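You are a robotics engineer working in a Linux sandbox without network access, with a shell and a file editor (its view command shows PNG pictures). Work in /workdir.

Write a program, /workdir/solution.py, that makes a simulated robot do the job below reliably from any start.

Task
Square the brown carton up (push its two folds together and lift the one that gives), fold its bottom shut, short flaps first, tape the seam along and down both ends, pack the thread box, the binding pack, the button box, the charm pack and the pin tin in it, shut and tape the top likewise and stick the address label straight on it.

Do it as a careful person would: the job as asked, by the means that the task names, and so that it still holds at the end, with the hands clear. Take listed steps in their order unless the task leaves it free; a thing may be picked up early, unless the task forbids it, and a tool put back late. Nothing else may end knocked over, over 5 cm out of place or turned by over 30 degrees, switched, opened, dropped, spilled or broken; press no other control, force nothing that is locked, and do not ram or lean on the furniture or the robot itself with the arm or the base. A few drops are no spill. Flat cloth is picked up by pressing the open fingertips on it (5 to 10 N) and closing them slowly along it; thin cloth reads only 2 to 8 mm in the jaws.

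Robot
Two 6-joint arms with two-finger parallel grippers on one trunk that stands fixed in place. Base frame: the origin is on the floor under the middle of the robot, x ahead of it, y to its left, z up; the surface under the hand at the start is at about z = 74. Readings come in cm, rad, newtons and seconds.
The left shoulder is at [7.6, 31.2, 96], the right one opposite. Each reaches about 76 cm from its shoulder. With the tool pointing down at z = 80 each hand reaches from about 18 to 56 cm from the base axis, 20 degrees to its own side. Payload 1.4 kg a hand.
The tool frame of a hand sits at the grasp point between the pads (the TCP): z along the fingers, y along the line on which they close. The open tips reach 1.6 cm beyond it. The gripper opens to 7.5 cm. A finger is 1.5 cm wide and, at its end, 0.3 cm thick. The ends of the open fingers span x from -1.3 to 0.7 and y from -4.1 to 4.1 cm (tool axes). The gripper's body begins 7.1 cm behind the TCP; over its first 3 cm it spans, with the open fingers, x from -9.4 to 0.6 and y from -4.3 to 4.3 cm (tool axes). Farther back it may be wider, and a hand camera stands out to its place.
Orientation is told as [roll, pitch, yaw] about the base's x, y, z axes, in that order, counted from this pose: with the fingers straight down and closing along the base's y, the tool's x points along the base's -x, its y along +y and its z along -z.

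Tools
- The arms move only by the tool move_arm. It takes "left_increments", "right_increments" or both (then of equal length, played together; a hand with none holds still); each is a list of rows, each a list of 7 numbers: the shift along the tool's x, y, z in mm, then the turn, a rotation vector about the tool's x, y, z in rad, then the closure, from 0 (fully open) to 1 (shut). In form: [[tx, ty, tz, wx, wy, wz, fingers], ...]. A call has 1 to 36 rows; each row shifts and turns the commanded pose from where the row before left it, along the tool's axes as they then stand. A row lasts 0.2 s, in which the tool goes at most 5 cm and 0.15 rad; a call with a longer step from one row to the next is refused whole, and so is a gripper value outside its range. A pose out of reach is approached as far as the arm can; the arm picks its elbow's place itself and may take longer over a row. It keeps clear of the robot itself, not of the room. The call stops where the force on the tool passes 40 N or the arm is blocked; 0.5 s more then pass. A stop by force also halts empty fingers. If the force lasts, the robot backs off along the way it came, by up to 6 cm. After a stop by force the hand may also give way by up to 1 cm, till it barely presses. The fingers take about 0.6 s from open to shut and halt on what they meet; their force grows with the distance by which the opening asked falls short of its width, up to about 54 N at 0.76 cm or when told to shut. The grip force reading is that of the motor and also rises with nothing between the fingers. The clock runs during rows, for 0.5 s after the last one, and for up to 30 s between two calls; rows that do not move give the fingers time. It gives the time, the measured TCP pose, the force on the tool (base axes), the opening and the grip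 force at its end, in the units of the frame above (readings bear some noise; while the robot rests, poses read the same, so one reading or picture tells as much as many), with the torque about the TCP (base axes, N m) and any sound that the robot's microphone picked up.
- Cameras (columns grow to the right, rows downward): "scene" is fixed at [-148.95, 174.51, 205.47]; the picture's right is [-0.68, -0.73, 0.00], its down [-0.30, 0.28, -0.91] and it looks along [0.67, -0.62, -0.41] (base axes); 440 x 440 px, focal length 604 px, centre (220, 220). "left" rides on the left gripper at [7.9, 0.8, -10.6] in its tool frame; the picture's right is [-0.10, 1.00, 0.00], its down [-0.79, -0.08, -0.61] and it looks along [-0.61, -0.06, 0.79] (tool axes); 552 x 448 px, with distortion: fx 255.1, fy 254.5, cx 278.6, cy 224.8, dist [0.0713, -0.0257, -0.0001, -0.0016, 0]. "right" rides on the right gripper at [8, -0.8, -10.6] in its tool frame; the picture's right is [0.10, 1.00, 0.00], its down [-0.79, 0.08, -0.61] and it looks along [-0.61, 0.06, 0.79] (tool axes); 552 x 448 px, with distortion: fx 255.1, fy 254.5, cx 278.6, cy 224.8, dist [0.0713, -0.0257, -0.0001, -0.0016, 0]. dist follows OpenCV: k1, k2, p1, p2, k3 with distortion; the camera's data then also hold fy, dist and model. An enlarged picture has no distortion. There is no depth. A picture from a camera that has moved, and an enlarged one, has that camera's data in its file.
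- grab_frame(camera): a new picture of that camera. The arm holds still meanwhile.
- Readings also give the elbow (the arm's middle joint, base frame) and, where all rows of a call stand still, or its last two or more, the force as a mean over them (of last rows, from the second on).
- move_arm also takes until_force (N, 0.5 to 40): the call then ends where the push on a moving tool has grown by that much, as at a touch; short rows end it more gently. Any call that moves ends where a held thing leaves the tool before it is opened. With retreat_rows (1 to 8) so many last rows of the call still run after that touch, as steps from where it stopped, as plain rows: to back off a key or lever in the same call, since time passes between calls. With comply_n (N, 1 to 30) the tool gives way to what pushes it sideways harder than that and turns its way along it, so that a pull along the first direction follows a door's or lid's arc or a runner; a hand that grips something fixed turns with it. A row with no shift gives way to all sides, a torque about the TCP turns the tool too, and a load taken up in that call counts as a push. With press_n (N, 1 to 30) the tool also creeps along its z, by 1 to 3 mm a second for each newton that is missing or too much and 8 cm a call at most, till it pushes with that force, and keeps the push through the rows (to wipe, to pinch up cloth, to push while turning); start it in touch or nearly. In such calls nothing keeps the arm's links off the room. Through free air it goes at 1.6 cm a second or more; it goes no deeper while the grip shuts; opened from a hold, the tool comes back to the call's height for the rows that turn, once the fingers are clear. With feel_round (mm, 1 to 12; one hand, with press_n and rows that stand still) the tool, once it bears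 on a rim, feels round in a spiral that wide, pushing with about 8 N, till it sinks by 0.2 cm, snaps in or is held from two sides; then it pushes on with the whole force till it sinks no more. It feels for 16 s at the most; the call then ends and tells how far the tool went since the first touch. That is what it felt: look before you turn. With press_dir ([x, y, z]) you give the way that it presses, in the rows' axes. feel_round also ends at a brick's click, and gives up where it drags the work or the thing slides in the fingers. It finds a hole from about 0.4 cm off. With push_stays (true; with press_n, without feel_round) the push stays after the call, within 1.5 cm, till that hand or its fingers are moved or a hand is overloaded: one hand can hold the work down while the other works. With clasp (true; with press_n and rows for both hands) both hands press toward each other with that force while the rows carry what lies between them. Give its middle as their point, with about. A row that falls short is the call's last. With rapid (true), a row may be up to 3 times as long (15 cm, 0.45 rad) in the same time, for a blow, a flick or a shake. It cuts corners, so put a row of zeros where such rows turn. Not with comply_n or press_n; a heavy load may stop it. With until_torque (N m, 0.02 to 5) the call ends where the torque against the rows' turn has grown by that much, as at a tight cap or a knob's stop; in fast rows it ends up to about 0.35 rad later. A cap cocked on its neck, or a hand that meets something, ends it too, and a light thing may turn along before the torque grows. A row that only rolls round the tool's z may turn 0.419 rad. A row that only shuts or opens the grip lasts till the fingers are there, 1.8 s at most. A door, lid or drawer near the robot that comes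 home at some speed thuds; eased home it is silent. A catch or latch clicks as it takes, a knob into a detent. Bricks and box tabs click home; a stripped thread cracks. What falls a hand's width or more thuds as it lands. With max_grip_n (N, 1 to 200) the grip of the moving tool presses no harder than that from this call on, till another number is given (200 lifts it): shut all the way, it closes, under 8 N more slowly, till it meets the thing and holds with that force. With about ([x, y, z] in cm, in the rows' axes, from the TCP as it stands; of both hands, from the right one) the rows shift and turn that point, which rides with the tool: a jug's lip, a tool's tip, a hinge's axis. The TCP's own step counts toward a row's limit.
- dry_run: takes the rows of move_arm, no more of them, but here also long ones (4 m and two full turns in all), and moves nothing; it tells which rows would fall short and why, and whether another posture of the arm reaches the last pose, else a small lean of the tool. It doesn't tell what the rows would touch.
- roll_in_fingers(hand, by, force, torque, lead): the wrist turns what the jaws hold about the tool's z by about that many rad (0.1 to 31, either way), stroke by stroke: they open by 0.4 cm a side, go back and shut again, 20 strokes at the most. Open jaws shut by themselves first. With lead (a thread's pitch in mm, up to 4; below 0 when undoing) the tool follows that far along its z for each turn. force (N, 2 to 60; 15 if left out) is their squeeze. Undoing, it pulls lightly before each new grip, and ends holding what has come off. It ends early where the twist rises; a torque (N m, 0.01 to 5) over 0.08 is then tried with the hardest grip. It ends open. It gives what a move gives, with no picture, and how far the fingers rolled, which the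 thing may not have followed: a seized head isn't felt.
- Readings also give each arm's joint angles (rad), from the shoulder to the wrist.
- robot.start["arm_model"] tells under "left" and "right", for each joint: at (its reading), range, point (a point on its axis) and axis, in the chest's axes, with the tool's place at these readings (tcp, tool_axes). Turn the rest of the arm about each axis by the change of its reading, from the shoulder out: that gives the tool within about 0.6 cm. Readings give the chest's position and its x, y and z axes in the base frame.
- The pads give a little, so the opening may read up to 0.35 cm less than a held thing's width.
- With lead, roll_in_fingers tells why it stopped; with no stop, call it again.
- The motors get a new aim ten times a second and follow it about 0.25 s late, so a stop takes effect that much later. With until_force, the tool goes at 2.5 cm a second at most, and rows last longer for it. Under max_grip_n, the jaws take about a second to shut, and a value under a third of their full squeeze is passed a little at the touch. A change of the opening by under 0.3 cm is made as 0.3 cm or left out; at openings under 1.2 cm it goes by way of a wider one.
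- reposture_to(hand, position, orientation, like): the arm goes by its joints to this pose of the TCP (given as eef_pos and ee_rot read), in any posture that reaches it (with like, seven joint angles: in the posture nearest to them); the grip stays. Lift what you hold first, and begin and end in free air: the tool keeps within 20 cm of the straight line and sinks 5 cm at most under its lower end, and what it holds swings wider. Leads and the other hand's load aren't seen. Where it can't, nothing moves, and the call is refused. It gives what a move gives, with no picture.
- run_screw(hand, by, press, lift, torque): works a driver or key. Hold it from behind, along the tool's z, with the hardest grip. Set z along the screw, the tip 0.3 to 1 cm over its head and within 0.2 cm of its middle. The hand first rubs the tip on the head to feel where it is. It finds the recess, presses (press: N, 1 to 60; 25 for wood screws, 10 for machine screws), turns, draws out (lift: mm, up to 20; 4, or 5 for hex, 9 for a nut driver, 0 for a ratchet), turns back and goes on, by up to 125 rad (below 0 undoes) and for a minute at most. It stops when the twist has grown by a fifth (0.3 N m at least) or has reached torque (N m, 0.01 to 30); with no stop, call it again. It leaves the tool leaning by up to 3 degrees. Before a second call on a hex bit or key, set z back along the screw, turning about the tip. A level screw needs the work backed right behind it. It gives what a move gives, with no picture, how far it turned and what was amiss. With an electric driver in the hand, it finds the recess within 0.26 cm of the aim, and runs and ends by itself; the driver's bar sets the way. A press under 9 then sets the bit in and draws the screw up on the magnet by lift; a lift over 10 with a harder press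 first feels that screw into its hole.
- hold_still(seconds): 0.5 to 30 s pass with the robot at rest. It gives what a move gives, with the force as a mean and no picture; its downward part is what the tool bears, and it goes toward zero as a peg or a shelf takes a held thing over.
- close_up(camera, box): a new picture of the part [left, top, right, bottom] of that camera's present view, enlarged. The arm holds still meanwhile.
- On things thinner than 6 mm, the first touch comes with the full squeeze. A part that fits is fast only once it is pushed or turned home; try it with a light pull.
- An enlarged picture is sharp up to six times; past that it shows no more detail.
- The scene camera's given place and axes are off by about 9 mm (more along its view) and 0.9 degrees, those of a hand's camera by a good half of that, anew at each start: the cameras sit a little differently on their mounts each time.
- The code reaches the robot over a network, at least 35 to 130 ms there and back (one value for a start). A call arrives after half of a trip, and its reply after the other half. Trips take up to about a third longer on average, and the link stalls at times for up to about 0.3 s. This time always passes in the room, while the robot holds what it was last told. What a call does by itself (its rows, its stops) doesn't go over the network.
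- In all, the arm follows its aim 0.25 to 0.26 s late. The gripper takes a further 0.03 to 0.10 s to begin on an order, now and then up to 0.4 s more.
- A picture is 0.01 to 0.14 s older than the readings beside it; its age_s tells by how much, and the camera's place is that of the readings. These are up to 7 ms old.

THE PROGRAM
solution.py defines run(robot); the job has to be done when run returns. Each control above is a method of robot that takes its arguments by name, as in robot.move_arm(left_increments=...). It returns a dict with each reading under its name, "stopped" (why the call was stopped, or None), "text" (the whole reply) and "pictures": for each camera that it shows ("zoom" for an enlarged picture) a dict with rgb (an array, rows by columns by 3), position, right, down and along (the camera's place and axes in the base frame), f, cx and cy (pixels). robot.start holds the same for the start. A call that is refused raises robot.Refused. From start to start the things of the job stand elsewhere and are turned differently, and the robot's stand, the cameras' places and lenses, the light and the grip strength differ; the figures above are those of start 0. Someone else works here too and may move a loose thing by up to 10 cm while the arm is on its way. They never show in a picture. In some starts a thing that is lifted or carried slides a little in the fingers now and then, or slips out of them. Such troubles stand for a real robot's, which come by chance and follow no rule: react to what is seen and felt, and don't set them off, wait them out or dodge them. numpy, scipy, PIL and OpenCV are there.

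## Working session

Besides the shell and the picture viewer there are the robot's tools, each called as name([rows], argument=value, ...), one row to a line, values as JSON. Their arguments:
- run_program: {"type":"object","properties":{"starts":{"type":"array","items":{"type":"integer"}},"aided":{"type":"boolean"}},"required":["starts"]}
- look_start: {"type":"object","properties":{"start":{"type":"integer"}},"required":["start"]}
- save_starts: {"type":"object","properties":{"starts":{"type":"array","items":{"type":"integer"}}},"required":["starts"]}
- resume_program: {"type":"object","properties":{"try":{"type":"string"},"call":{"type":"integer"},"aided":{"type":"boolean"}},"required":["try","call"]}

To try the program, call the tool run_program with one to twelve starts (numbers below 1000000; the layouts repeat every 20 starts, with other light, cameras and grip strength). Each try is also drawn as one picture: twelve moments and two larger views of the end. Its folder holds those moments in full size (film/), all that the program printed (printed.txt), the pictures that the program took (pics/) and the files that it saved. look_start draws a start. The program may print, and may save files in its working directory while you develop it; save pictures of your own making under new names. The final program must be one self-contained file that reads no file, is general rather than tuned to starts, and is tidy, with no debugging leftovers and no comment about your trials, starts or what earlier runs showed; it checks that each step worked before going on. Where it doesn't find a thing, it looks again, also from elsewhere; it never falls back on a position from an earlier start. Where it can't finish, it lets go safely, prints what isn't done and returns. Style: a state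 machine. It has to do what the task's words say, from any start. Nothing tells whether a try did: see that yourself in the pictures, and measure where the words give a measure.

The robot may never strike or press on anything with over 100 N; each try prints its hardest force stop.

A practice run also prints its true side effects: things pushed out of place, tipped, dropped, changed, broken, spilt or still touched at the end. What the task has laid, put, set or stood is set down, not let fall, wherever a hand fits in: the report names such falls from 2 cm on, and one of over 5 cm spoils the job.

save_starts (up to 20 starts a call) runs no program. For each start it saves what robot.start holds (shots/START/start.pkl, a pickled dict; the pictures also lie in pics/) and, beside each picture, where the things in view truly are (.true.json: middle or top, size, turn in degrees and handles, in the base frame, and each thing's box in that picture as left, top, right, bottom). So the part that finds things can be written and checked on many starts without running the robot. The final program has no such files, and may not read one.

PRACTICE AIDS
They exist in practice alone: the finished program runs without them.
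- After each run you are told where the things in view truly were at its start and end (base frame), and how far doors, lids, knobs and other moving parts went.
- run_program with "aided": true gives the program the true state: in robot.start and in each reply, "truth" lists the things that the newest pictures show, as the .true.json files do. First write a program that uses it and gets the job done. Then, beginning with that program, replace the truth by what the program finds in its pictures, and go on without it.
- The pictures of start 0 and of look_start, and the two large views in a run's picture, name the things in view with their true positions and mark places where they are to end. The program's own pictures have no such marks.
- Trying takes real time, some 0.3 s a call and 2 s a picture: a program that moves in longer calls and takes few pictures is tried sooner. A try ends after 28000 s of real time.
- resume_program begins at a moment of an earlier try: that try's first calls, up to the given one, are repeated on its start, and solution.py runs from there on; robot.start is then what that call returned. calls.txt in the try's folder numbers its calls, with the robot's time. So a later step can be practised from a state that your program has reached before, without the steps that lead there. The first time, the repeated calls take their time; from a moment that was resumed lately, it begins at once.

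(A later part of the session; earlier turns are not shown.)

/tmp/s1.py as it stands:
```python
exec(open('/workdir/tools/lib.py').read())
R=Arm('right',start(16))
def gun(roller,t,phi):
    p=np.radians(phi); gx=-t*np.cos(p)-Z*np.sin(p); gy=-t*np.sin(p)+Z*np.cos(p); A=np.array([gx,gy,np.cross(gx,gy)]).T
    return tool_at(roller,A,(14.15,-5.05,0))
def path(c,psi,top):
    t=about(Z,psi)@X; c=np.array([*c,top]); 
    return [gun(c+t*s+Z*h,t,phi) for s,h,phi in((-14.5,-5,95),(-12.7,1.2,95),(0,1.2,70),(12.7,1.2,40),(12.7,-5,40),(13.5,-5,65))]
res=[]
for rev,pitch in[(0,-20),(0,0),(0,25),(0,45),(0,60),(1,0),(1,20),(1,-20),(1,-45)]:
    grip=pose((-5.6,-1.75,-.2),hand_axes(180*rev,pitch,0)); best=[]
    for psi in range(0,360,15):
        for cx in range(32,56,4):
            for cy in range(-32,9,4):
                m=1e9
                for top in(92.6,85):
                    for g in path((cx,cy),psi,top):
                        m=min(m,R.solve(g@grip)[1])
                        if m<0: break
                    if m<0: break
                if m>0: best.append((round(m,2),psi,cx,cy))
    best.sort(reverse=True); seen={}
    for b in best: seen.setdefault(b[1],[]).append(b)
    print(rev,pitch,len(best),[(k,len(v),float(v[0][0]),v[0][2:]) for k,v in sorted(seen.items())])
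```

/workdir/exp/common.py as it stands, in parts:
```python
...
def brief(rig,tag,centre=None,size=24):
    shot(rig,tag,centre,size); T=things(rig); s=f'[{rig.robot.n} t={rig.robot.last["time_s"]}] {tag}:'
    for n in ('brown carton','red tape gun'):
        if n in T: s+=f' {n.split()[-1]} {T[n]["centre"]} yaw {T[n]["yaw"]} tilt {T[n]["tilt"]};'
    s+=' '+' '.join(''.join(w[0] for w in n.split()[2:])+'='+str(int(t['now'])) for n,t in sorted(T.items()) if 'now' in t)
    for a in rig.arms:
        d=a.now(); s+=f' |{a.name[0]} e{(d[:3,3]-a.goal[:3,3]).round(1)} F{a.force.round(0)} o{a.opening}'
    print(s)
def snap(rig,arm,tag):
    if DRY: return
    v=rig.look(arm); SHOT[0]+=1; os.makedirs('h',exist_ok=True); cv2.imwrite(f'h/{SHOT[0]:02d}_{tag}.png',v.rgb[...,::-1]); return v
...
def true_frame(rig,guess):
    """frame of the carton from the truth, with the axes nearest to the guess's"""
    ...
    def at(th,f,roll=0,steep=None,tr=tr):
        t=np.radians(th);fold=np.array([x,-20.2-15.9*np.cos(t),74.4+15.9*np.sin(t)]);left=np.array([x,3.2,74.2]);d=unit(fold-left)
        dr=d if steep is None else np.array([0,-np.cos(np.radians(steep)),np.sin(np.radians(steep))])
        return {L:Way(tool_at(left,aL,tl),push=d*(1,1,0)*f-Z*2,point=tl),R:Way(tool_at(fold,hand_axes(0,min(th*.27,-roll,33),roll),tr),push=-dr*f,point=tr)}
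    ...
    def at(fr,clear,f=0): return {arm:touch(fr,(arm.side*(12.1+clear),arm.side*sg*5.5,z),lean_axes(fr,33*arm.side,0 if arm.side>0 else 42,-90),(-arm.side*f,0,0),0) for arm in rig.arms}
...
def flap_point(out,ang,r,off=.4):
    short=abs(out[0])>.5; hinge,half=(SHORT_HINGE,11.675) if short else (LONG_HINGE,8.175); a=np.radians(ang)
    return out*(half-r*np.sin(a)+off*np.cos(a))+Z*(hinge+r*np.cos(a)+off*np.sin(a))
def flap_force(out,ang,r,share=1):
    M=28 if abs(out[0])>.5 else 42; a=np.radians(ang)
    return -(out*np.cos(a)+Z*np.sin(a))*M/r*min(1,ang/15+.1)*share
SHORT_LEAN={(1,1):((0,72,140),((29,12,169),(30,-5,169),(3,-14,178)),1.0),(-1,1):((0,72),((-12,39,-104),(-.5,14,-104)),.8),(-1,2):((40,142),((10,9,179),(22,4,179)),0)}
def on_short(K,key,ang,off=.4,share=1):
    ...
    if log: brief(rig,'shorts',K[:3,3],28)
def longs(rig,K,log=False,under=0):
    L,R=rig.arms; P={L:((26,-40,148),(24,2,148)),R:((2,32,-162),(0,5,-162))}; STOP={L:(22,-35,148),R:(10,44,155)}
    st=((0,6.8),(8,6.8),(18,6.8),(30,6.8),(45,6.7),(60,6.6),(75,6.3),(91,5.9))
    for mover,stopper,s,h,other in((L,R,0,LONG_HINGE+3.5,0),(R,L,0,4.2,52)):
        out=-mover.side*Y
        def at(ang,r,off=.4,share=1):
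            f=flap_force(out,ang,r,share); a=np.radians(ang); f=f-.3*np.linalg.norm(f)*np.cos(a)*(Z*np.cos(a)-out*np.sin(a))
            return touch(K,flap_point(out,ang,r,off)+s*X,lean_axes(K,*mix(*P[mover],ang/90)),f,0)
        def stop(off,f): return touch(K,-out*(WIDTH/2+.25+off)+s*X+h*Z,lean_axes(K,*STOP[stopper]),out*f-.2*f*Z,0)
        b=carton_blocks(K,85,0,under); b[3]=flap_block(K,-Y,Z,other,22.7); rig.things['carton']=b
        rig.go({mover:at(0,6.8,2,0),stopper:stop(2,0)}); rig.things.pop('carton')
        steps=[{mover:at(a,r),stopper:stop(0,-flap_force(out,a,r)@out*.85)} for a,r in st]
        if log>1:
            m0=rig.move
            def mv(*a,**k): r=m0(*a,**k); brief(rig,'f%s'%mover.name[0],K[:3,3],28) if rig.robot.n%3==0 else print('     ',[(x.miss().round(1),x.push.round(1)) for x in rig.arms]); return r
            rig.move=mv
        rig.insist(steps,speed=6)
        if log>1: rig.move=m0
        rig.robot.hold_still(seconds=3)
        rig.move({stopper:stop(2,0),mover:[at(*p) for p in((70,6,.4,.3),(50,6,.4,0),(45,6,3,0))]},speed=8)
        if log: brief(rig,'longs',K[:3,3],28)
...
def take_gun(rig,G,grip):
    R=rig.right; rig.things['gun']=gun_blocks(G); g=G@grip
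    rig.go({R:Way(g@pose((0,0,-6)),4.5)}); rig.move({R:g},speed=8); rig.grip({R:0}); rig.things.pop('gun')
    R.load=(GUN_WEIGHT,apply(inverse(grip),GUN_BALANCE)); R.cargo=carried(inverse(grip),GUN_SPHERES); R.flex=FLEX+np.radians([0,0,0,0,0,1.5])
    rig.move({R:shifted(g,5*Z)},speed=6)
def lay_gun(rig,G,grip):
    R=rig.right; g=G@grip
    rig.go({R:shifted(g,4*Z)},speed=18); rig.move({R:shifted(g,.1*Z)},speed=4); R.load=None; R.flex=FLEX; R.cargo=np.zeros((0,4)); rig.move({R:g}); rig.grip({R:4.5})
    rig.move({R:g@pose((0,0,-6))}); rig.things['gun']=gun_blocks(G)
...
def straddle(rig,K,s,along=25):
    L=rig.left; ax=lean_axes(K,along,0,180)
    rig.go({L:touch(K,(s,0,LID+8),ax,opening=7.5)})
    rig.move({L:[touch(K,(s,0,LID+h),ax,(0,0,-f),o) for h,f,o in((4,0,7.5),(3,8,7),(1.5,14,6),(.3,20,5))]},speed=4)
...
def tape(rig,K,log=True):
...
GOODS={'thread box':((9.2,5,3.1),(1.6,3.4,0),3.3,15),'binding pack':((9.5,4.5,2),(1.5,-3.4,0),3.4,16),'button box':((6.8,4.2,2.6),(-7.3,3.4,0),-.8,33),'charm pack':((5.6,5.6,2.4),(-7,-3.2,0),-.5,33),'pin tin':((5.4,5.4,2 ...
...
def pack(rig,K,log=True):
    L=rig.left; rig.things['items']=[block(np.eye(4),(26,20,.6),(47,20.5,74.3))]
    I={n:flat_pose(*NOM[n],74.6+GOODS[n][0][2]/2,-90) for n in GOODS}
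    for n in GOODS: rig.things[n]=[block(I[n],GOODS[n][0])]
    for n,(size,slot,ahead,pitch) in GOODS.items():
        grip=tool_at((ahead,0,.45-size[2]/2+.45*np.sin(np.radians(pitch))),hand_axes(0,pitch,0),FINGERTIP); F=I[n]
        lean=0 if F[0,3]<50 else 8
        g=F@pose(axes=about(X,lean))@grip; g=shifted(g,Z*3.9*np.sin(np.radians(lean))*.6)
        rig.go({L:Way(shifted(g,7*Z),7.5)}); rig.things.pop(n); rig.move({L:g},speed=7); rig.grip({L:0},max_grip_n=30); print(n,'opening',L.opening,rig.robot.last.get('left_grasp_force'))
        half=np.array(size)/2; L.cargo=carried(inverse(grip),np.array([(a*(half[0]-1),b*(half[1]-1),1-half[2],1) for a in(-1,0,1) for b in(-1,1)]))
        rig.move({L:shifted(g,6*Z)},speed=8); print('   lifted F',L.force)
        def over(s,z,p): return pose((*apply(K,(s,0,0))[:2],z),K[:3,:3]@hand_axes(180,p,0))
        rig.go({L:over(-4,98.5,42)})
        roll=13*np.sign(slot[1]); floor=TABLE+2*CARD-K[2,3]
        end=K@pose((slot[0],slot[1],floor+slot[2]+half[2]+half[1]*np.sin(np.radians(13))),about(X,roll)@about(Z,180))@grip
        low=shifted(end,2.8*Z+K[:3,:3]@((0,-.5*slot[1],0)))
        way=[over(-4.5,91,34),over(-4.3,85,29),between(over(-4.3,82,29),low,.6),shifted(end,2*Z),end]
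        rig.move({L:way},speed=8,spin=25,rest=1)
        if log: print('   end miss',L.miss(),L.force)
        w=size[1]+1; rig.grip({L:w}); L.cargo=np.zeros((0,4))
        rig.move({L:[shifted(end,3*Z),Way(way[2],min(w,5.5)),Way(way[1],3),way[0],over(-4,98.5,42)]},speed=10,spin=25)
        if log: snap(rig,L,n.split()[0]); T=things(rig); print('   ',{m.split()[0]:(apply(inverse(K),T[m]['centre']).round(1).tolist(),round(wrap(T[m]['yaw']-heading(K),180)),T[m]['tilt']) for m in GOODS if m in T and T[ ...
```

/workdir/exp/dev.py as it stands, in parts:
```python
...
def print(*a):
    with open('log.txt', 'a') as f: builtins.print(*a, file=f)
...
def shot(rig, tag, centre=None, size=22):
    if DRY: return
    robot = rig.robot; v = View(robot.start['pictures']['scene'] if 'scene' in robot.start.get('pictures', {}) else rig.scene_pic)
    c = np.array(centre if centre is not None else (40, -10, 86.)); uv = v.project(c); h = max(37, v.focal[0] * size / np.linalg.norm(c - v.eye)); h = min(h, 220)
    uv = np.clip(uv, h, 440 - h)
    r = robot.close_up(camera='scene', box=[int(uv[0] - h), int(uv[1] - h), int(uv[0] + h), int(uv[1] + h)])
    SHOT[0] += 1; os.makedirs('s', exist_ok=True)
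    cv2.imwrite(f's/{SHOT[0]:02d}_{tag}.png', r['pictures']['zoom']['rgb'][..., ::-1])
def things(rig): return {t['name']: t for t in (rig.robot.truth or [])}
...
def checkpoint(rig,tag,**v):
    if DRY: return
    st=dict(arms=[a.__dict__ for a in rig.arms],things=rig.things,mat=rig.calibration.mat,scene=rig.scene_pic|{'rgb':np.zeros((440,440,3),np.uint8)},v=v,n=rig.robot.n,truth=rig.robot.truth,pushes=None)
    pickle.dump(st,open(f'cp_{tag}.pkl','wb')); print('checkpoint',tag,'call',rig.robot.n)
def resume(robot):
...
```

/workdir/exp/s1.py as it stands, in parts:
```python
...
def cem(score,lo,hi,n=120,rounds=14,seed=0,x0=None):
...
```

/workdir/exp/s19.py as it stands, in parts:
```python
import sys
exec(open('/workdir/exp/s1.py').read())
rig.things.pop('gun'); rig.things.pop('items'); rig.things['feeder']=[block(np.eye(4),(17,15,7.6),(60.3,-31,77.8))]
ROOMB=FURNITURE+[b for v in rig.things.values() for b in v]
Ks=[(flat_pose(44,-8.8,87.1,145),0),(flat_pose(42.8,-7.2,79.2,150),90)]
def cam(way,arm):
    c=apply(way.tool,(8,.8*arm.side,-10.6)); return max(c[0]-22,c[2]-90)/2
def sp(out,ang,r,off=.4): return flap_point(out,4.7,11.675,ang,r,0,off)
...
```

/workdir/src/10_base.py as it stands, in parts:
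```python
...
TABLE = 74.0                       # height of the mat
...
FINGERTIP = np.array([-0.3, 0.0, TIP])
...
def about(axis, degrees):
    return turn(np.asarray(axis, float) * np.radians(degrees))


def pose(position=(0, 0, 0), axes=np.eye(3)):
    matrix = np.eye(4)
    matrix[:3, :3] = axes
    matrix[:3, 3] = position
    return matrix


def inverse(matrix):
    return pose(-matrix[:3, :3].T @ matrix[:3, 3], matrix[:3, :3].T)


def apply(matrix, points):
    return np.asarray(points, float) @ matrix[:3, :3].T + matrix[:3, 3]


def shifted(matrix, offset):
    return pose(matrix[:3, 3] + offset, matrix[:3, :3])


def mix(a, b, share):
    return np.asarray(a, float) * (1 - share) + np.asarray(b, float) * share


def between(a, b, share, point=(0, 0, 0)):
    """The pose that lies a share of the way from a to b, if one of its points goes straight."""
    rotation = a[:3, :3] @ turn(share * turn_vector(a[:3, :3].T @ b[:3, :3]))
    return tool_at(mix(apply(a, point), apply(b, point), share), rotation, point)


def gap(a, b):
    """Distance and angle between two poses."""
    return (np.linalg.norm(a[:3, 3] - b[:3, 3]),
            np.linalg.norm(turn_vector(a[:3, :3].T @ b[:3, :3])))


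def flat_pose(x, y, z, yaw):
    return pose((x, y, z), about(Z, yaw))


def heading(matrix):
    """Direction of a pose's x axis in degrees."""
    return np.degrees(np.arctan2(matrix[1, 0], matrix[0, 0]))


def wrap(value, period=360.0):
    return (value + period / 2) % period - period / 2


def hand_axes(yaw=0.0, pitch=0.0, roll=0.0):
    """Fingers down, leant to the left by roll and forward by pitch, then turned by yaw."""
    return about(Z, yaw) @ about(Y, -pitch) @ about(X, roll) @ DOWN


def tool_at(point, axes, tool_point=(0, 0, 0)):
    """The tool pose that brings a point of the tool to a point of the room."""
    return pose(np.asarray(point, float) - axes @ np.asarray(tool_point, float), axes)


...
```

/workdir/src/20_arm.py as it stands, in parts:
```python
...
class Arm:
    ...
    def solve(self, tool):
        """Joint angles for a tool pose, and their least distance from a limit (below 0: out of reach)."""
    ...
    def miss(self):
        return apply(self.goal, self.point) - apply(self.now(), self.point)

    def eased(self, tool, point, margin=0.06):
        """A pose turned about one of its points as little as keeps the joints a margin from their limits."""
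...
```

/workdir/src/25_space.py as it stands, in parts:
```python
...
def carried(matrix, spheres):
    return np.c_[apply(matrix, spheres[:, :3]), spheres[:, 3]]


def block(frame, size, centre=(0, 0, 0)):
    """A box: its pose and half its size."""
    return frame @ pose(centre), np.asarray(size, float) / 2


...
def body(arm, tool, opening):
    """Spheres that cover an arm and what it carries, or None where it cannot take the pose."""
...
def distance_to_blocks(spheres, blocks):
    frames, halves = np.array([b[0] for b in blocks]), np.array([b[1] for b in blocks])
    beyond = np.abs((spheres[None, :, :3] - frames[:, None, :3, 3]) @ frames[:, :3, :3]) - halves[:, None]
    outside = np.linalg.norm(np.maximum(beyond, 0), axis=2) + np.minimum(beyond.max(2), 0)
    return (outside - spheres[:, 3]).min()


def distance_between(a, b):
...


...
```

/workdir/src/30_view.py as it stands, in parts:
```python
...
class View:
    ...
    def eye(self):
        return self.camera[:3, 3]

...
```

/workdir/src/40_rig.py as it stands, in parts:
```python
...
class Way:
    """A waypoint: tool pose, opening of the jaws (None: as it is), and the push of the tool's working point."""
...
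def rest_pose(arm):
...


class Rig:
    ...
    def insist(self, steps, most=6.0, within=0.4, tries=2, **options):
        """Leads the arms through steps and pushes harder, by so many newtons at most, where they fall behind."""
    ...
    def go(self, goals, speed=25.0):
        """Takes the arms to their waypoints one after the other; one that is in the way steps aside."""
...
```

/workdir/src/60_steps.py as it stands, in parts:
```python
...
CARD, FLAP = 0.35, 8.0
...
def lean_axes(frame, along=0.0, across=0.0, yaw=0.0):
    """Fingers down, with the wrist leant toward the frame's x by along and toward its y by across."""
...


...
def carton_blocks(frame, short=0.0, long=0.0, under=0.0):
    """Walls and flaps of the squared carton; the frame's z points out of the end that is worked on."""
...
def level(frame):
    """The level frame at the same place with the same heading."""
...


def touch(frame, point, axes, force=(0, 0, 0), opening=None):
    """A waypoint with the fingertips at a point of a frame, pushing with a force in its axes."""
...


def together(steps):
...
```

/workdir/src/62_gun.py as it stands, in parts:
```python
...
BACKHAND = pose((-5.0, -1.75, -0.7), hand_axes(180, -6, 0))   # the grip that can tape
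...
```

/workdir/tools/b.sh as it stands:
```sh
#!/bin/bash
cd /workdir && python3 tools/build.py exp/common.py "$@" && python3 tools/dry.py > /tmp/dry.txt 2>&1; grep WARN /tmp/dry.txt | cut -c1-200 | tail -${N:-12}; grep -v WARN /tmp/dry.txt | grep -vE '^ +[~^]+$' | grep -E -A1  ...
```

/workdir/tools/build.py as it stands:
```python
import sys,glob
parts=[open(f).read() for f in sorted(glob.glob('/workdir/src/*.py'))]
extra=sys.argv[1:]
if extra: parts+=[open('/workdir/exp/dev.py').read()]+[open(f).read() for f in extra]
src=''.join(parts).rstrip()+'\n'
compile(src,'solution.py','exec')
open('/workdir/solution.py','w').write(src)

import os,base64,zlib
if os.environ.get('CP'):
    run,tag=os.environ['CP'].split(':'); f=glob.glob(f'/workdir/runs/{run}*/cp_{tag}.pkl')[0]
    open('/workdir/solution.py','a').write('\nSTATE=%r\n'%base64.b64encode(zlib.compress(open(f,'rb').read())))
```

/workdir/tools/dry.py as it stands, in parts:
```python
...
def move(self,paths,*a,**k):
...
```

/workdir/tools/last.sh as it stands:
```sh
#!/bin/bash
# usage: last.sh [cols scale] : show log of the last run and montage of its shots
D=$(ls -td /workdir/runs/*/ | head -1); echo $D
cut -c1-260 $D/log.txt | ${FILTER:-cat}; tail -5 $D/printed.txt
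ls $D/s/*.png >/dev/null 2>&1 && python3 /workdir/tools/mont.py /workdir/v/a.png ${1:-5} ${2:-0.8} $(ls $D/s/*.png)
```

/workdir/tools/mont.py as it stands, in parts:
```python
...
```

resume_program(try="044_start16", call=235, aided=true)

```text
start 16: the program ran to its end; ended at 695 s after 101 calls; force stops 0; side effects: kit carton is still touched; pin tin was let fall 3 cm into its place; picture: runs/047_start16/film.png
truly, at the start (base frame, cm): brown carton middle [39.5, -8.5, 74.2], turned -90.0 degrees; thread box middle [56.0, 25.0, 76.1], turned -90.0 degrees; brown carton inside top [35.0, -8.5, 82.3], turned -90.0 degrees; binding pack middle [47.0, 25.0, 75.6], turned -90.0 degrees; button box middle [38.0, 26.0, 75.9], turned -90.0 degrees; charm pack middle [53.0, 14.3, 75.8], turned -90.0 degrees; pin tin middle [41.0, 14.5, 75.7], turned -90.0 degrees; address label middle [59.9, -31.0, 81.5], turned -90.0 degrees; brown carton front bottom flap middle [30.4, -8.5, 74.2], turned to 0.0 degrees (shut 90.0, open 0.0); brown carton left bottom flap middle [30.8, -5.0, 74.8], turned to 0.0 degrees (shut 90.0, open 0.0); brown carton left wall middle [39.5, -5.0, 74.8], turned to 2.0 degrees (shut 90.0, open 0.0); brown carton back bottom flap middle [30.4, -24.5, 75.1], turned to 0.0 degrees (shut 90.0, open 0.0); order board middle [47.0, 20.5, 74.3], turned -90.0 degrees; brown carton back wall middle [39.5, -24.5, 75.1], turned to 178.0 degrees (shut 90.0, open 0.0); brown carton right bottom flap middle [30.8, -28.0, 74.5], turned to -0.0 degrees (shut 90.0, open 0.0); brown carton right wall middle [39.5, -28.0, 74.5], turned to 2.0 degrees (shut 90.0, open 0.0)
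truly, at the end (base frame, cm): brown carton middle [46.5, 1.9, 79.2], turned -34.0 degrees; button box middle [46.4, -12.1, 76.0], turned -35.0 degrees; address label middle [59.9, -31.0, 81.5], turned -90.0 degrees; brown carton back top flap middle [37.1, -11.4, 88.4], turned to 1.4 degrees (shut 90.0, open 0.0); brown carton front top flap middle [46.4, 1.8, 88.4], turned to 1.4 degrees (shut 90.0, open 0.0); brown carton left top flap middle [35.3, -0.6, 84.6], turned to 80.1 degrees (shut 90.0, open 0.0); brown carton back wall middle [37.0, -11.5, 79.2], turned to 88.9 degrees (shut 90.0, open 0.0); brown carton left wall middle [32.1, 1.7, 79.2], turned to 91.1 degrees (shut 90.0, open 0.0); brown carton right top flap middle [48.4, -9.3, 85.7], turned to 64.4 degrees (shut 90.0, open 0.0); brown carton back bottom flap middle [39.3, -8.1, 74.2], turned to 90.0 degrees (shut 90.0, open 0.0); brown carton right bottom flap middle [48.1, -9.0, 74.5], turned to 89.7 degrees (shut 90.0, open 0.0); brown carton right wall middle [51.4, -11.4, 79.2], turned to 91.1 degrees (shut 90.0, open 0.0); order board middle [47.0, 20.5, 74.3], turned -90.0 degrees; carton leaflet middle [78.0, 0.0, 87.3], turned -90.0 degrees; label feeder middle [62.5, -31.0, 77.7], turned -90.0 degrees; block frame middle [44.5, 6.5, 46.5], turned -90.0 degrees
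truly, parts that move: brown carton front bottom flap turns from 90 (shut) to 0 (open) degrees: 0 at the start, 0 to 0 on the way, 0 at the end; brown carton left bottom flap turns from 90 (shut) to 0 (open) degrees: 0 at the start, 0 to 0 on the way, 0 at the end; brown carton left wall turns from 90 (shut) to 0 (open) degrees: 2 at the start, 2 to 91.1 on the way, 91.1 at the end; brown carton back bottom flap turns from 90 (shut) to 0 (open) degrees: 0 at the start, 0 to 90 on the way, 90 at the end; brown carton back wall turns from 90 (shut) to 0 (open) degrees: 178 at the start, 88.9 to 178 on the way, 88.9 at the end; brown carton right bottom flap turns from 90 (shut) to 0 (open) degrees: -0 at the start, -0 to 89.8 on the way, 89.7 at the end; brown carton right wall turns from 90 (shut) to 0 (open) degrees: 2 at the start, 2 to 91.1 on the way, 91.1 at the end; brown carton right top flap turns from 90 (shut) to 0 (open) degrees: -0 at the start, -0 to 114 on the way, 64.4 at the end
```

```bash
cd /workdir; FILTER="sed -e s/gun.*tilt.0;//" tools/last.sh 5 0.6
```

```text
/workdir/runs/047_start16/
[246 t=538.7] one: carton [47.5, -1.2, 79.2] yaw -30.0 tilt 90;  bbf=90 btf=1 bw=91 ftf=0 ltf=54 lw=88 rbf=89 rtf=30 rw=88 |l e[ 0.6 -0.6  0.5] F[-3.  2.  3.] o0.0 |r e[ 0.1  0.1 -0.1] F[-2.  3. -2.] o0.0
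[253 t=545.6] held: carton [43.7, 1.0, 79.2] yaw -30.0 tilt 90;  bbf=90 btf=1 bw=91 ftf=0 ltf=128 lw=88 rbf=89 rtf=30 rw=88 |l e[-0.6  0.5 -0.3] F[-1.  1.  2.] o0.0 |r e[ 0.1  0.1 -0.1] F[-0.  1.  0.] o0.0
[255 t=547.5] rest1: carton [43.7, 1.0, 79.2] yaw -30.0 tilt 90;  bbf=90 btf=1 bw=91 ftf=0 ltf=72 lw=88 rbf=89 rtf=30 rw=88 |l e[-0.1  0.2 -0.4] F[ 1. -3.  0.] o0.0 |r e[ 0.1  0.1 -0.1] F[ 0. -0.  1.] o0.0
[262 t=554.0] held: carton [43.7, 1.0, 79.2] yaw -30.0 tilt 90;  bbf=90 btf=1 bw=91 ftf=0 ltf=124 lw=88 rbf=89 rtf=30 rw=88 |l e[-0.4  0.3 -0. ] F[-1.  3.  3.] o0.0 |r e[ 0.1  0.1 -0.1] F[-0. -0.  0.] o0.0
[264 t=555.7] rest1: carton [43.7, 1.0, 79.2] yaw -30.0 tilt 90;  bbf=90 btf=1 bw=91 ftf=0 ltf=73 lw=88 rbf=89 rtf=30 rw=88 |l e[-0.1  0.1 -0.4] F[ 0.  1. -1.] o0.0 |r e[ 0.1  0.1 -0. ] F[-0. -1.  0.] o0.0
[271 t=589.1] held: carton [43.7, 1.0, 79.2] yaw -30.0 tilt 90;  bbf=90 btf=1 bw=91 ftf=0 ltf=124 lw=88 rbf=89 rtf=30 rw=88 |l e[-0.5  0.3 -0. ] F[-2.  1.  2.] o0.0 |r e[ 0.1  0.1 -0. ] F[-0. -0. -0.] o0.0
[273 t=590.8] rest28: carton [43.7, 1.0, 79.2] yaw -30.0 tilt 90;  bbf=90 btf=1 bw=91 ftf=0 ltf=73 lw=88 rbf=89 rtf=30 rw=88 |l e[ 0.1 -0.  -0.2] F[ 2. -4.  0.] o0.0 |r e[ 0.1  0.  -0. ] F[-0.  0.  0.] o0.0
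[280 t=599.0] held: carton [43.7, 1.0, 79.2] yaw -30.0 tilt 90;  bbf=90 btf=1 bw=91 ftf=0 ltf=135 lw=88 rbf=89 rtf=30 rw=88 |l e[-0.  -0.1 -0. ] F[-0.  1.  2.] o0.0 |r e[ 0.1 -0.  -0. ] F[ 1. -1. -1.] o0.0
[282 t=601.2] rest: carton [43.7, 1.0, 79.2] yaw -30.0 tilt 90;  bbf=90 btf=1 bw=91 ftf=0 ltf=80 lw=88 rbf=89 rtf=30 rw=88 |l e[-0.2  0.1 -0.2] F[ 1. -2.  1.] o0.0 |r e[ 0.1 -0.  -0. ] F[-1.  0.  0.] o0.0
[293 t=632.2] held: carton [43.7, 1.0, 79.2] yaw -30.0 tilt 90; bbf=90 btf=1 bw=91 ftf=0 ltf=80 lw=88 rbf=89 rtf=114 rw=88 |l e[-0.4 -0.1 -0.2] F[-1. -0.  1.] o0.0 |r e[1.4 0.4 1.8] F[ 0. -1. 11.] o0.0
[295 t=634.1] rest: carton [43.5, 1.0, 79.2] yaw -30.0 tilt 90; bbf=90 btf=1 bw=91 ftf=0 ltf=80 lw=88 rbf=89 rtf=64 rw=88 |l e[-0.4 -0.1 -0.2] F[0. 0. 0.] o0.0 |r e[-0.1 -0.2 -0.4] F[-2. -0. -1.] o0.0
checkpoint far call 295
[315 t=667.1] longs: carton [43.0, -1.9, 79.2] yaw -33.0 tilt 90; bbf=90 btf=1 bw=91 ftf=1 ltf=80 lw=88 rbf=89 rtf=64 rw=88 |l e[ 0.2  0.3 -0.5] F[ 4. -2.  1.] o0.0 |r e[-0.3 -0.1 -0.4] F[-0.  0.  1.] o0.0
[336 t=694.4] longs: carton [46.5, 1.9, 79.2] yaw -34.0 tilt 90; bbf=90 btf=1 bw=88 ftf=1 ltf=80 lw=91 rbf=89 rtf=64 rw=91 |l e[ 0.4  0.5 -0.4] F[-1.  1.  0.] o0.0 |r e[-0.   0.  -0.3] F[4. 2. 1.] o0.0
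```

```bash
cd /workdir
cat > exp/s22.py <<'E'
import sys
exec(open('/workdir/exp/s19.py').read().split("AS=")[0])
sel=[int(c) for c in sys.argv[1]]; Ks=[Ks[i] for i in sel]
AS=(88,98,110,125,142)
BS={(i,a):carton_blocks(K,a,0,u) for i,(K,u) in enumerate(Ks) for a in AS}
def one(arm,p):
    out=[];SS=[]
    for i,(K,u) in enumerate(Ks):
        for a in AS:
            q=mix(p[:5],p[5:],(a-88)/54); B=BS[i,a]; w=touch(K,sp(arm.side*X,a,q[4])+q[3]*Y,lean_axes(K,*q[:3])); S=body(arm,w.tool,0); m=arm.solve(w.tool)[1]
            if S is None: out.append(-3+m*10); SS.append(None); continue
            own=B[2] if arm is R else B[8]; wall=B[0] if arm is R else B[6]; rest=[b for b in B if b is not own and b is not wall]; d=np.linalg.norm(S[:,:3]-apply(w.tool,FINGERTIP),axis=1)
            out.append(min(m*25,distance_to_blocks(S,ROOMB)/1.5,distance_to_blocks(S,rest),distance_to_blocks(S[d>2.6],[own,wall])*2+.5,cam(w,arm)*2)); SS.append(S)
    return out,SS
def pen(p,arm): return .002*(abs(p[0])+abs(p[1])+abs(p[5])+abs(p[6]))+.003*abs(p[2]-p[7])+.05*(5.5-p[4])+.05*(5.5-p[9])+.05*abs(p[3]-p[8])
def both(p,show=False):
    a,SA=one(L,p[:10]); b,SB=one(R,p[10:]); c=[-3 if x is None or y is None else distance_between(x,y)/1.2 for x,y in zip(SA,SB)]
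    if show: print(np.round([a,b,c],1))
    return min(min(a+b+c),3)-pen(p,L)-pen(p[10:],R)
for yl,yr in((-90,-90),(180,-90)):
    best=[]
    for arm,y in((L,yl),(R,yr)):
        s=arm.side; lo=[min(0,35*s),-25,y-30,-5,4.2,-20,-25,y-30,-5,4]; hi=[max(0,35*s),30,y+30,5.5,6,25,25,y+30,5.5,5.5]
        v,p=cem(lambda p:min(min(one(arm,p)[0]),3)-pen(p,arm),lo,hi,n=80,rounds=24); print(arm.name,round(v,2),p); best.append((p,lo,hi))
    v,p=cem(both,best[0][1]+best[1][1],best[0][2]+best[1][2],n=80,rounds=36,x0=np.r_[best[0][0],best[1][0]]); print(yl,yr,round(v,2),p[:10],p[10:]); both(p,True)
E
time (python3 exp/s22.py 0 > /tmp/a.txt & python3 exp/s22.py 1 > /tmp/b.txt; wait); cat /tmp/a.txt; echo; cat /tmp/b.txt
```

```text
left 1.68 [  12.4   14.2  -88.6    2.7    4.6   10.6   -1.5 -105.9    4.2    4.1]
right 1.77 [ -8.4  10.1 -93.1   3.6   5.9   4.9  -3.8 -82.    5.1   4.1]
-90 -90 1.55 [ 11.4   3.3 -92.9   3.9   4.5  12.   -4.7 -97.7   5.    4.1] [ -4.   11.7 -90.1   3.4   5.8   5.1  -2.  -86.8   4.6   4. ]
[[2.6 2.5 2.4 2.2 2. ]
 [2.  2.  2.  2.2 2. ]
 [4.4 4.2 4.2 4.5 5. ]]
left 2.9 [ 28.9   5.7 181.2  -0.6   5.3   4.3   3.  181.8  -0.6   5.5]
right 1.77 [ -8.4  10.1 -93.1   3.6   5.9   4.9  -3.8 -82.    5.1   4.1]
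180 -90 1.81 [ 27.1   3.  181.9  -0.9   5.6  11.    1.5 175.   -0.9   5.3] [ -5.    8.4 -90.1   3.7   6.    3.1  -3.5 -87.    5.    4. ]
[[3.2 3.1 3.1 3.  2.2]
 [2.3 2.2 2.2 2.3 2.1]
 [2.8 2.5 2.3 2.5 2.3]]

left 1.61 [   6.2   -8.3  -83.7    5.3    5.9    8.4   -9.8 -111.5    5.4    4.3]
right 1.96 [ -7.6  -3.2 -77.9   4.7   6.    3.3  -3.8 -86.7   5.    4. ]
-90 -90 1.79 [   7.6   -3.7  -85.4    5.     5.8   10.8   -5.2 -101.7    5.1    4. ] [ -4.9  -5.1 -79.4   5.    6.    0.   -3.5 -82.8   5.1   4. ]
[[2.1 2.1 2.1 2.1 2.1]
 [2.1 2.1 2.1 2.1 2. ]
 [2.6 2.8 3.5 4.7 6.1]]
left 2.95 [  9.1   1.  175.5  -0.3   5.3   0.9   0.4 175.4  -0.2   5.2]
right 1.96 [ -7.6  -3.2 -77.9   4.7   6.    3.3  -3.8 -86.7   5.    4. ]
180 -90 1.77 [ 19.3  -6.8 168.1  -0.5   5.5  10.2  -6.5 168.1  -0.5   5.2] [-12.2   2.  -85.1   3.8   6.   -2.6  -4.  -87.3   5.    4. ]
[[2.3 2.1 2.  2.  2. ]
 [2.6 2.7 2.6 2.2 2. ]
 [2.2 2.1 2.2 2.8 3.8]]
real	0m24.745s
user	0m48.471s
sys	0m0.188s
```

```bash
cd /workdir; cat > exp/s23.py <<'E'
import sys
exec(open('/workdir/exp/s19.py').read().split("AS=")[0])
Ks=[(flat_pose(44.5,-9.5,87.1,142),0),(flat_pose(43,-8,87.1,149),0),(flat_pose(42.8,-7.2,79.2,150),90)]
AS=(0,25,50,72,88,100,115,130,142); KN=(0,55,92,142)
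BS={(i,a):carton_blocks(K,a,0,u) for i,(K,u) in enumerate(Ks) for a in AS}
def one(arm,p):
    out=[];SS=[]
    for i,(K,u) in enumerate(Ks):
        for a in AS:
            q=[np.interp(a,KN,p[j::3]) for j in range(3)]; r=np.interp(a,KN,(6.5,6.3,5.3,4.1)); y=np.interp(a,KN,(3.0,3.2,3.8,4.7))
            B=BS[i,a]; w=touch(K,sp(arm.side*X,a,r)+y*Y,lean_axes(K,*q)); T=arm.eased(w.tool,FINGERTIP); S=body(arm,T,0); m=arm.solve(T)[1]
            if S is None: out.append(-3+m*10); SS.append(None); continue
            own=B[2] if arm is R else B[8]; wall=B[0] if arm is R else B[6]; rest=[b for b in B if b is not own and b is not wall]; d=np.linalg.norm(S[:,:3]-apply(w.tool,FINGERTIP),axis=1)
            out.append(min(distance_to_blocks(S,ROOMB)/1.5,distance_to_blocks(S,rest),distance_to_blocks(S[d>2.6],[own,wall])*2+1,cam(w,arm)*2,3-np.degrees(gap(T,w.tool)[1])*.3)); SS.append(S)
    return out,SS
arm=L if sys.argv[1]=='L' else R
x0=[36,-14,-90,22,-6,-90,11,1,-91,12,-5,-98] if arm is L else [-16,30,-50,-10,20,-80,-4,11,-90,4,-2,-87]
x0=np.array(x0,float)
def f(p):
    o=np.array(one(arm,p)[0]); return min(o.min(),2.2)+.3*np.minimum(o,2.3).mean()-.002*np.abs(np.diff(p.reshape(4,3),axis=0)).sum()
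v,p=cem(f,x0-25,x0+25,n=50,rounds=22,x0=x0); print(v,p.reshape(4,3).round(0).tolist()); print(np.round(one(arm,p)[0],1).reshape(3,-1))
E
time (python3 exp/s23.py L > /tmp/a.txt & python3 exp/s23.py R > /tmp/b.txt; wait); cat /tmp/a.txt; echo; cat /tmp/b.txt
```

```text
2.5751521090102267 [[40.0, -5.0, -91.0], [21.0, -1.0, -92.0], [17.0, -1.0, -93.0], [17.0, -2.0, -92.0]]
[[3.  3.  2.4 2.2 2.4 2.6 2.1 2.  2. ]
 [3.  3.  2.4 2.2 2.4 2.6 2.1 2.  2. ]
 [3.  3.  2.4 2.2 2.4 2.6 2.1 2.  2. ]]

2.4826495908464516 [[-9.0, 25.0, -52.0], [-10.0, 17.0, -87.0], [-4.0, 3.0, -86.0], [0.0, -2.0, -89.0]]
[[2.6 2.6 2.3 2.3 2.6 2.6 2.7 2.2 2. ]
 [2.6 2.6 2.3 2.3 2.5 2.6 2.7 2.2 2. ]
 [2.6 2.6 2.3 2.3 2.6 2.6 2.7 2.2 2. ]]
real	0m10.823s
user	0m20.849s
sys	0m0.089s
```

```bash
cd /workdir; python3 - <<'E'
s=open('exp/common.py').read()
a=s.index('SHORT_LEAN='); b=s.index('def longs(')
new='''SHORT_LEAN={1:((38,-5,-91),(21,-1,-92),(16,-1,-93),(15,-2,-92)),-1:((-10,25,-55),(-10,17,-87),(-4,3,-86),(0,-2,-89))}
def on_short(K,side,ang,off=.4,share=1):
    KN=(0,55,92,142); lean=[np.interp(ang,KN,c) for c in np.array(SHORT_LEAN[side]).T]; out=side*X; r=np.interp(ang,KN,(6.5,6.3,5.3,4.1)); y=np.interp(ang,KN,(3,3.2,3.8,4.7))
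    return touch(K,flap_point(out,ang,r,off)+y*Y,lean_axes(K,*lean),flap_force(out,ang,r,share),0)
def shorts(rig,K,log=False,under=0,most=144):
    L,R=rig.arms; at=lambda *a: {x:on_short(K,x.side,*a) for x in rig.arms}
    rig.things['carton']=carton_blocks(K,0,0,under); rig.go(at(0,2.5,0)); rig.things.pop('carton')
    for g in((0,10,22),(45,68),(88,105),(125,most,most)):
        rig.insist([at(a) for a in g],most=3,tries=1,speed=6)
        if log: brief(rig,f'sh{g[-1]}',K[:3,3],28)
    rig.move(together([at(115,.4,.4),at(88,.4,0),at(80,3,0)]),speed=8)
    if log: brief(rig,'shorts',K[:3,3],28)
'''
s=s[:a]+new+s[b:]
a=s.index('GOODS=')
s=s[:a]+'''GOODS={'thread box':((9.2,5,3.1),(.3,3.3,0),3.2,16,-3.2),'binding pack':((9.5,4.5,2),(.4,-3.3,0),3.3,16,-2.3),'button box':((6.8,4.2,2.6),(-6.9,-3.3,0),0,33,None),'charm pack':((5.6,5.6,2.4),(-.8,-3.1,2),2.1,16,None),'pin tin':((5.4,5.4,2.3),(-7.3,3.1,0),0,33,None)}
NOM={'thread box':(56,25),'binding pack':(47,25),'button box':(38,26),'charm pack':(53,14.3),'pin tin':(41,14.5)}
def pack(rig,K,log=True):
    L=rig.left; rig.things['items']=[block(np.eye(4),(26,20,.6),(47,20.5,74.3))]
    I={n:flat_pose(*NOM[n],74.6+GOODS[n][0][2]/2,-90) for n in GOODS}
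    for n in GOODS: rig.things[n]=[block(I[n],GOODS[n][0])]
    floor=TABLE+2*CARD-K[2,3]
    def over(s,z,p): return pose((*apply(K,(s,0,0))[:2],z),K[:3,:3]@hand_axes(180,p,0))
    for n,(size,slot,ahead,pitch,shove) in GOODS.items():
        rig.go({L:Way(pose((I[n][0,3]-3,I[n][1,3]+3,88),hand_axes(-50,15,0)),7.5)})
        if not DRY:
            snap(rig,L,'find'); t=things(rig)[n]; I[n]=flat_pose(*t['centre'],t['yaw'] if n!='pin tin' else -90); print(n,t['centre'],t['yaw']); rig.things[n]=[block(I[n],size)]
        grip=tool_at((ahead*-1,0,.45-size[2]/2+.45*np.sin(np.radians(pitch))),hand_axes(0,pitch,0),FINGERTIP) if 0 else tool_at((ahead,0,.45-size[2]/2+.45*np.sin(np.radians(pitch))),hand_axes(0,pitch,0),FINGERTIP); F=I[n]
        lean=0 if F[0,3]<50 else 8
        g=F@pose(axes=about(X,lean))@grip; g=shifted(g,Z*3.9*np.sin(np.radians(lean))*.6)
        rig.go({L:Way(shifted(g,7*Z),7.5)}); rig.things.pop(n); rig.move({L:g},speed=7); rig.grip({L:0},max_grip_n=30); print(n,'opening',L.opening,rig.robot.last.get('left_grasp_force'))
        half=np.array(size)/2; L.cargo=carried(inverse(grip),np.array([(a*(half[0]-1),b*(half[1]-1),1-half[2],1) for a in(-1,0,1) for b in(-1,1)]))
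        rig.move({L:shifted(g,6*Z)},speed=8)
        rig.go({L:over(-4,98.5,42)})
        roll=14*np.sign(slot[1])
        end=K@pose((slot[0],slot[1],floor+slot[2]+half[2]+half[1]*np.sin(np.radians(14))),about(X,roll)@about(Z,180))@grip
        low=shifted(end,3.8*Z+K[:3,:3]@((0,-.3*slot[1],0)))
        way=[over(-4.5,91,34),over(-4.3,85,29),between(over(-4.3,83,29),low,.6),shifted(end,3.4*Z),end]
        rig.move({L:way},speed=8,spin=25,rest=1)
        if log: print('   end miss',L.miss(),L.force)
        w=size[1]+.9; rig.grip({L:w}); L.cargo=np.zeros((0,4))
        if shove:
            def finger(s,p,o): return touch(K,(s-.95/np.cos(np.radians(p))-(size[2]-1.1)*np.tan(np.radians(p)),slot[1],floor+1.1),K[:3,:3]@about(X,roll)@hand_axes(180,p,0),opening=o)
            back=slot[0]-half[0]-.7
            rig.move({L:[finger(back,28,w),finger(back,28,2.5),finger(back,28,2.5),finger(shove,np.interp(shove,(-3.2,-2.3),(22,17)),2.5)]},speed=5,rest=1); end=L.goal; w=2.5
        rig.move({L:[shifted(end,3.4*Z),Way(way[2],min(w,5.5)),Way(way[1],3),way[0],over(-4,98.5,42)]},speed=10,spin=25)
        if log: snap(rig,L,n.split()[0]); T=things(rig); print('   ',{m.split()[0]:(apply(inverse(K),T[m]['centre']).round(1).tolist(),round(wrap(T[m]['yaw']-heading(K),180)),T[m]['tilt']) for m in GOODS if m in T and T[m]['centre'][1]<6}, T.get('brown carton',{}).get('centre'))
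def close_top(rig,K):
    L,R=rig.arms
    shorts(rig,K,True,under=90); K=level(true_frame(rig,K)); print(K[:3,3],heading(K)); checkpoint(rig,'shorts',K=K); longs(rig,K,True,90)
    K=level(true_frame(rig,K)); print(K[:3,3],heading(K)); rig.things['carton']=carton_blocks(K,90,50,90); take_gun(rig,PARK,BACKHAND)
    straddle(rig,K,6,30); rig.things['carton']=carton_blocks(K,90,90,90); brief(rig,'straddle',K[:3,3],28)
    K=level(true_frame(rig,K)); tape(rig,K); K=level(true_frame(rig,K)); rig.things['carton']=carton_blocks(K,90,90,90)
    rig.go({L:rest_pose(L)}); lay_gun(rig,PARK,BACKHAND); checkpoint(rig,'closed',K=K); return K
'''
s=s.replace("grip=tool_at((ahead*-1,0,.45-size[2]/2+.45*np.sin(np.radians(pitch))),hand_axes(0,pitch,0),FINGERTIP) if 0 else tool_at","grip=tool_at")
open('exp/common.py','w').write(s)
E
cat > exp/e27.py <<'E'
def run(robot):
    rig,v=resume(robot); L,R=rig.arms; K=v['K']
    pack(rig,K); shot(rig,'a'); K=level(true_frame(rig,K)); checkpoint(rig,'packed',K=K)
    close_top(rig,K)
E
CP=044:open tools/b.sh exp/e27.py;  grep 'no way' /tmp/dry/log.txt
```

```text
WARN [('pack', 1093), ('grip', 706)] {'left carton': 0.2}
WARN [('run', 1109), ('pack', 1097)] {'left carton': 0.5}
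WARN [('run', 1109), ('pack', 1098)] {'left carton': 0.3}
WARN [('run', 1109), ('pack', 1083)] {'left items': 0.3}
WARN [('pack', 1083), ('grip', 706)] {'left items': 0.3}
WARN [('run', 1109), ('pack', 1083)] {'left items': 0.2}
WARN [('run', 1109), ('pack', 1091)] {'left carton': -0.1}
WARN [('pack', 1093), ('grip', 706)] {'left carton': 0.1}
WARN [('run', 1109), ('pack', 1098)] {'left carton': -0.1}
WARN [('run', 1109), ('pack', 1083)] {'left items': 0.3}
WARN [('pack', 1083), ('grip', 706)] {'left items': 0.3}
WARN [('take_gun', 977), ('grip', 706)] {'right gun': -1.2}
dry ok, t=318
```

```bash
cd /workdir; cat > exp/s24.py <<'E'
exec(open('/workdir/exp/s1.py').read())
K=flat_pose(42.8,-7.2,79.2,150); B=carton_blocks(K,0,0,90); floor=TABLE+2*CARD-K[2,3]
names='farW rightLW farF rightLF . . nearW leftLW nearF leftLF . .'.split()
def rep(tag,T,o):
    E=L.eased(T,FINGERTIP); S=body(L,E,o); out=[]
    for i,b in enumerate(B):
        if names[i]=='.': continue
        D=[distance_to_blocks(s[None],[b]) for s in S]; k=int(np.argmin(D))
        if D[k]<1.5: out.append((names[i],round(float(D[k]),1),apply(inverse(E),S[k,:3]).round(1).tolist()))
    print(tag,'eased %.1f'%np.degrees(gap(E,T)[1]),out)
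G={'thread box':((9.2,5,3.1),(.3,3.3,0),3.2,16,-3.2),'binding pack':((9.5,4.5,2),(.4,-3.3,0),3.3,16,-2.3),'button box':((6.8,4.2,2.6),(-6.9,-3.3,0),0,33,None),'charm pack':((5.6,5.6,2.4),(-.8,-3.1,2),2.1,16,None),'pin tin':((5.4,5.4,2.3),(-7.3,3.1,0),0,33,None)}
for n,(size,slot,ahead,pitch,shove) in G.items():
    half=np.array(size)/2
    grip=tool_at((ahead,0,.45-size[2]/2+.45*np.sin(np.radians(pitch))),hand_axes(0,pitch,0),FINGERTIP); roll=14*np.sign(slot[1])
    end=K@pose((slot[0],slot[1],floor+slot[2]+half[2]+half[1]*np.sin(np.radians(14))),about(X,roll)@about(Z,180))@grip
    print(n,apply(inverse(K),apply(end,FINGERTIP)))
    rep('  end',end,size[1]+.9); rep('  up',shifted(end,3.4*Z),size[1]+.9)
E
python3 exp/s24.py
```

```text
thread box [-2.9  3.5 -3.3]
  end eased 0.0 [('nearW', 0.2, [8.9, 0.8, -11.6]), ('leftLW', 0.8, [0.3, -5.2, -5.4]), ('nearF', -0.2, [8.9, 0.8, -11.6]), ('leftLF', 0.9, [-2.1, -5.2, -5.4])]
  up eased 0.0 [('leftLW', 1.3, [0.3, -3.0, 1.3]), ('nearF', -0.2, [8.9, 0.8, -11.6]), ('leftLF', 0.8, [0.3, -5.2, -5.4])]
binding pack [-2.9 -3.4 -3.4]
  end eased 0.1 [('rightLW', 1.1, [0.3, 4.9, -5.4]), ('rightLF', 1.3, [-2.0, 4.9, -5.4]), ('nearW', 0.4, [8.9, 0.8, -11.6]), ('nearF', -0.2, [8.9, 0.8, -11.6])]
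  up eased 1.1 [('rightLF', 1.1, [0.3, 4.9, -5.4]), ('nearF', -0.4, [8.9, 0.8, -11.6])]
button box [-6.9 -3.4 -3.3]
  end eased 0.0 [('farW', 1.0, [-9.1, -4.8, -5.4]), ('rightLW', 1.0, [0.3, 4.8, -5.4]), ('farF', 0.7, [-9.1, 4.8, -5.4]), ('rightLF', 1.4, [-2.0, 4.8, -5.4]), ('nearW', 1.4, [8.9, 0.8, -11.6])]
  up eased 0.0 [('rightLW', 1.5, [0.3, 3.9, -3.6]), ('farF', 0.7, [-9.1, 4.7, -5.4]), ('rightLF', 1.0, [0.3, 4.7, -5.4]), ('nearF', 1.4, [8.9, 0.8, -11.6])]
charm pack [-2.9 -3.3 -1.2]
  end eased 0.8 [('rightLW', 1.2, [0.3, 4.5, -3.6]), ('rightLF', 0.7, [0.3, 5.4, -5.4]), ('nearF', -0.3, [8.9, 0.8, -11.6])]
  up eased 2.1 [('rightLW', 1.3, [0.3, 3.2, 1.3]), ('rightLF', 0.7, [0.3, 5.5, -5.4]), ('nearF', -0.5, [8.9, 0.8, -11.6])]
pin tin [-7.3  3.2 -3.1]
  end eased 0.0 [('farW', 0.8, [-9.1, 5.4, -5.4]), ('farF', 0.3, [-9.1, -5.4, -5.4]), ('leftLW', 0.6, [0.3, -5.4, -5.4]), ('leftLF', 1.0, [-2.0, -5.4, -5.4])]
  up eased 0.0 [('farF', 0.3, [-9.1, -5.4, -5.4]), ('leftLW', 1.2, [0.3, -4.5, -3.6]), ('leftLF', 0.6, [0.3, -5.4, -5.4])]
```

```bash
cd /workdir; for p in "42.8,-7.2,79.2,150" "41,-6.6,79.2,150" "39.5,-6,79.2,150" "40,-7,79.2,142" "40,-5,79.2,158"; do cat > exp/e28.py <<E
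def run(robot):
    rig,v=resume(robot); L,R=rig.arms; K=flat_pose($p); rig.things.pop('items',0)
    close_top(rig,K)
E
echo "== $p"; CP=044:open tools/b.sh exp/e28.py | grep -v "take_gun"; grep 'no way' /tmp/dry/log.txt; done
```

```text
== 42.8,-7.2,79.2,150
dry ok, t=190
== 41,-6.6,79.2,150
WARN [('tape', 1032), ('run_roller', 1014)] {'right plate': -0.8}
WARN [('tape', 1032), ('run_roller', 1014)] {'right plate': -1.1}
WARN [('tape', 1033), ('run_roller', 1014)] {'right plate': -1.0}
WARN [('tape', 1033), ('run_roller', 1014)] {'right plate': -0.6}
WARN [('tape', 1033), ('run_roller', 1014)] {'right plate': -0.6}
WARN [('close_top', 1105), ('tape', 1036)] {'right plate': -0.2}
dry ok, t=189
== 39.5,-6,79.2,150
WARN [('tape', 1032), ('run_roller', 1014)] {'right plate': -2.3}
WARN [('tape', 1032), ('run_roller', 1014)] {'right plate': -2.6}
WARN [('tape', 1033), ('run_roller', 1014)] {'right plate': -2.5}
WARN [('tape', 1033), ('run_roller', 1014)] {'right plate': -2.1}
WARN [('tape', 1033), ('run_roller', 1014)] {'right plate': -2.1}
WARN [('close_top', 1105), ('tape', 1036)] {'right plate': -1.6}
WARN [('close_top', 1105), ('tape', 1036)] {'right plate': -0.1}
WARN [('close_top', 1105), ('tape', 1038)] {'right plate': -0.3}
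WARN [('travel_dev', 827), ('travel', 689)] {'right plate': -0.1}
dry ok, t=185
== 40,-7,79.2,142
WARN [('tape', 1032), ('run_roller', 1014)] {'right plate': -1.5}
WARN [('tape', 1032), ('run_roller', 1014)] {'right plate': -1.7}
WARN [('tape', 1033), ('run_roller', 1014)] {'right plate': -1.7}
WARN [('tape', 1033), ('run_roller', 1014)] {'right plate': -1.4}
WARN [('tape', 1033), ('run_roller', 1014)] {'right plate': -1.4}
WARN [('close_top', 1105), ('tape', 1036)] {'right plate': -1.0}
WARN [('close_top', 1105), ('tape', 1036)] {'right plate': 0.4}
WARN [('close_top', 1105), ('tape', 1038)] {'right plate': 0.1}
WARN [('travel_dev', 827), ('travel', 689)] {'right plate': 0.6}
dry ok, t=186
== 40,-5,79.2,158
WARN [('shorts', 947), ('insist', 616)] {'left eased6': -0.0}
WARN [('shorts', 947), ('insist', 616)] {'left eased6': -1.3}
WARN [('shorts', 947), ('insist', 616)] {'left eased6': -2.6}
WARN [('shorts', 947), ('insist', 616)] {'left eased6': -2.6}
WARN [('close_top', 1102), ('shorts', 949)] {'left eased6': -2.2}
WARN [('tape', 1032), ('run_roller', 1014)] {'right plate': -0.6}
WARN [('tape', 1032), ('run_roller', 1014)] {'right plate': -0.9}
WARN [('tape', 1033), ('run_roller', 1014)] {'right plate': -0.8}
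WARN [('tape', 1033), ('run_roller', 1014)] {'right plate': -0.4}
WARN [('tape', 1033), ('run_roller', 1014)] {'right plate': -0.4}
WARN [('close_top', 1105), ('tape', 1036)] {'right plate': -0.1}
dry ok, t=185
```

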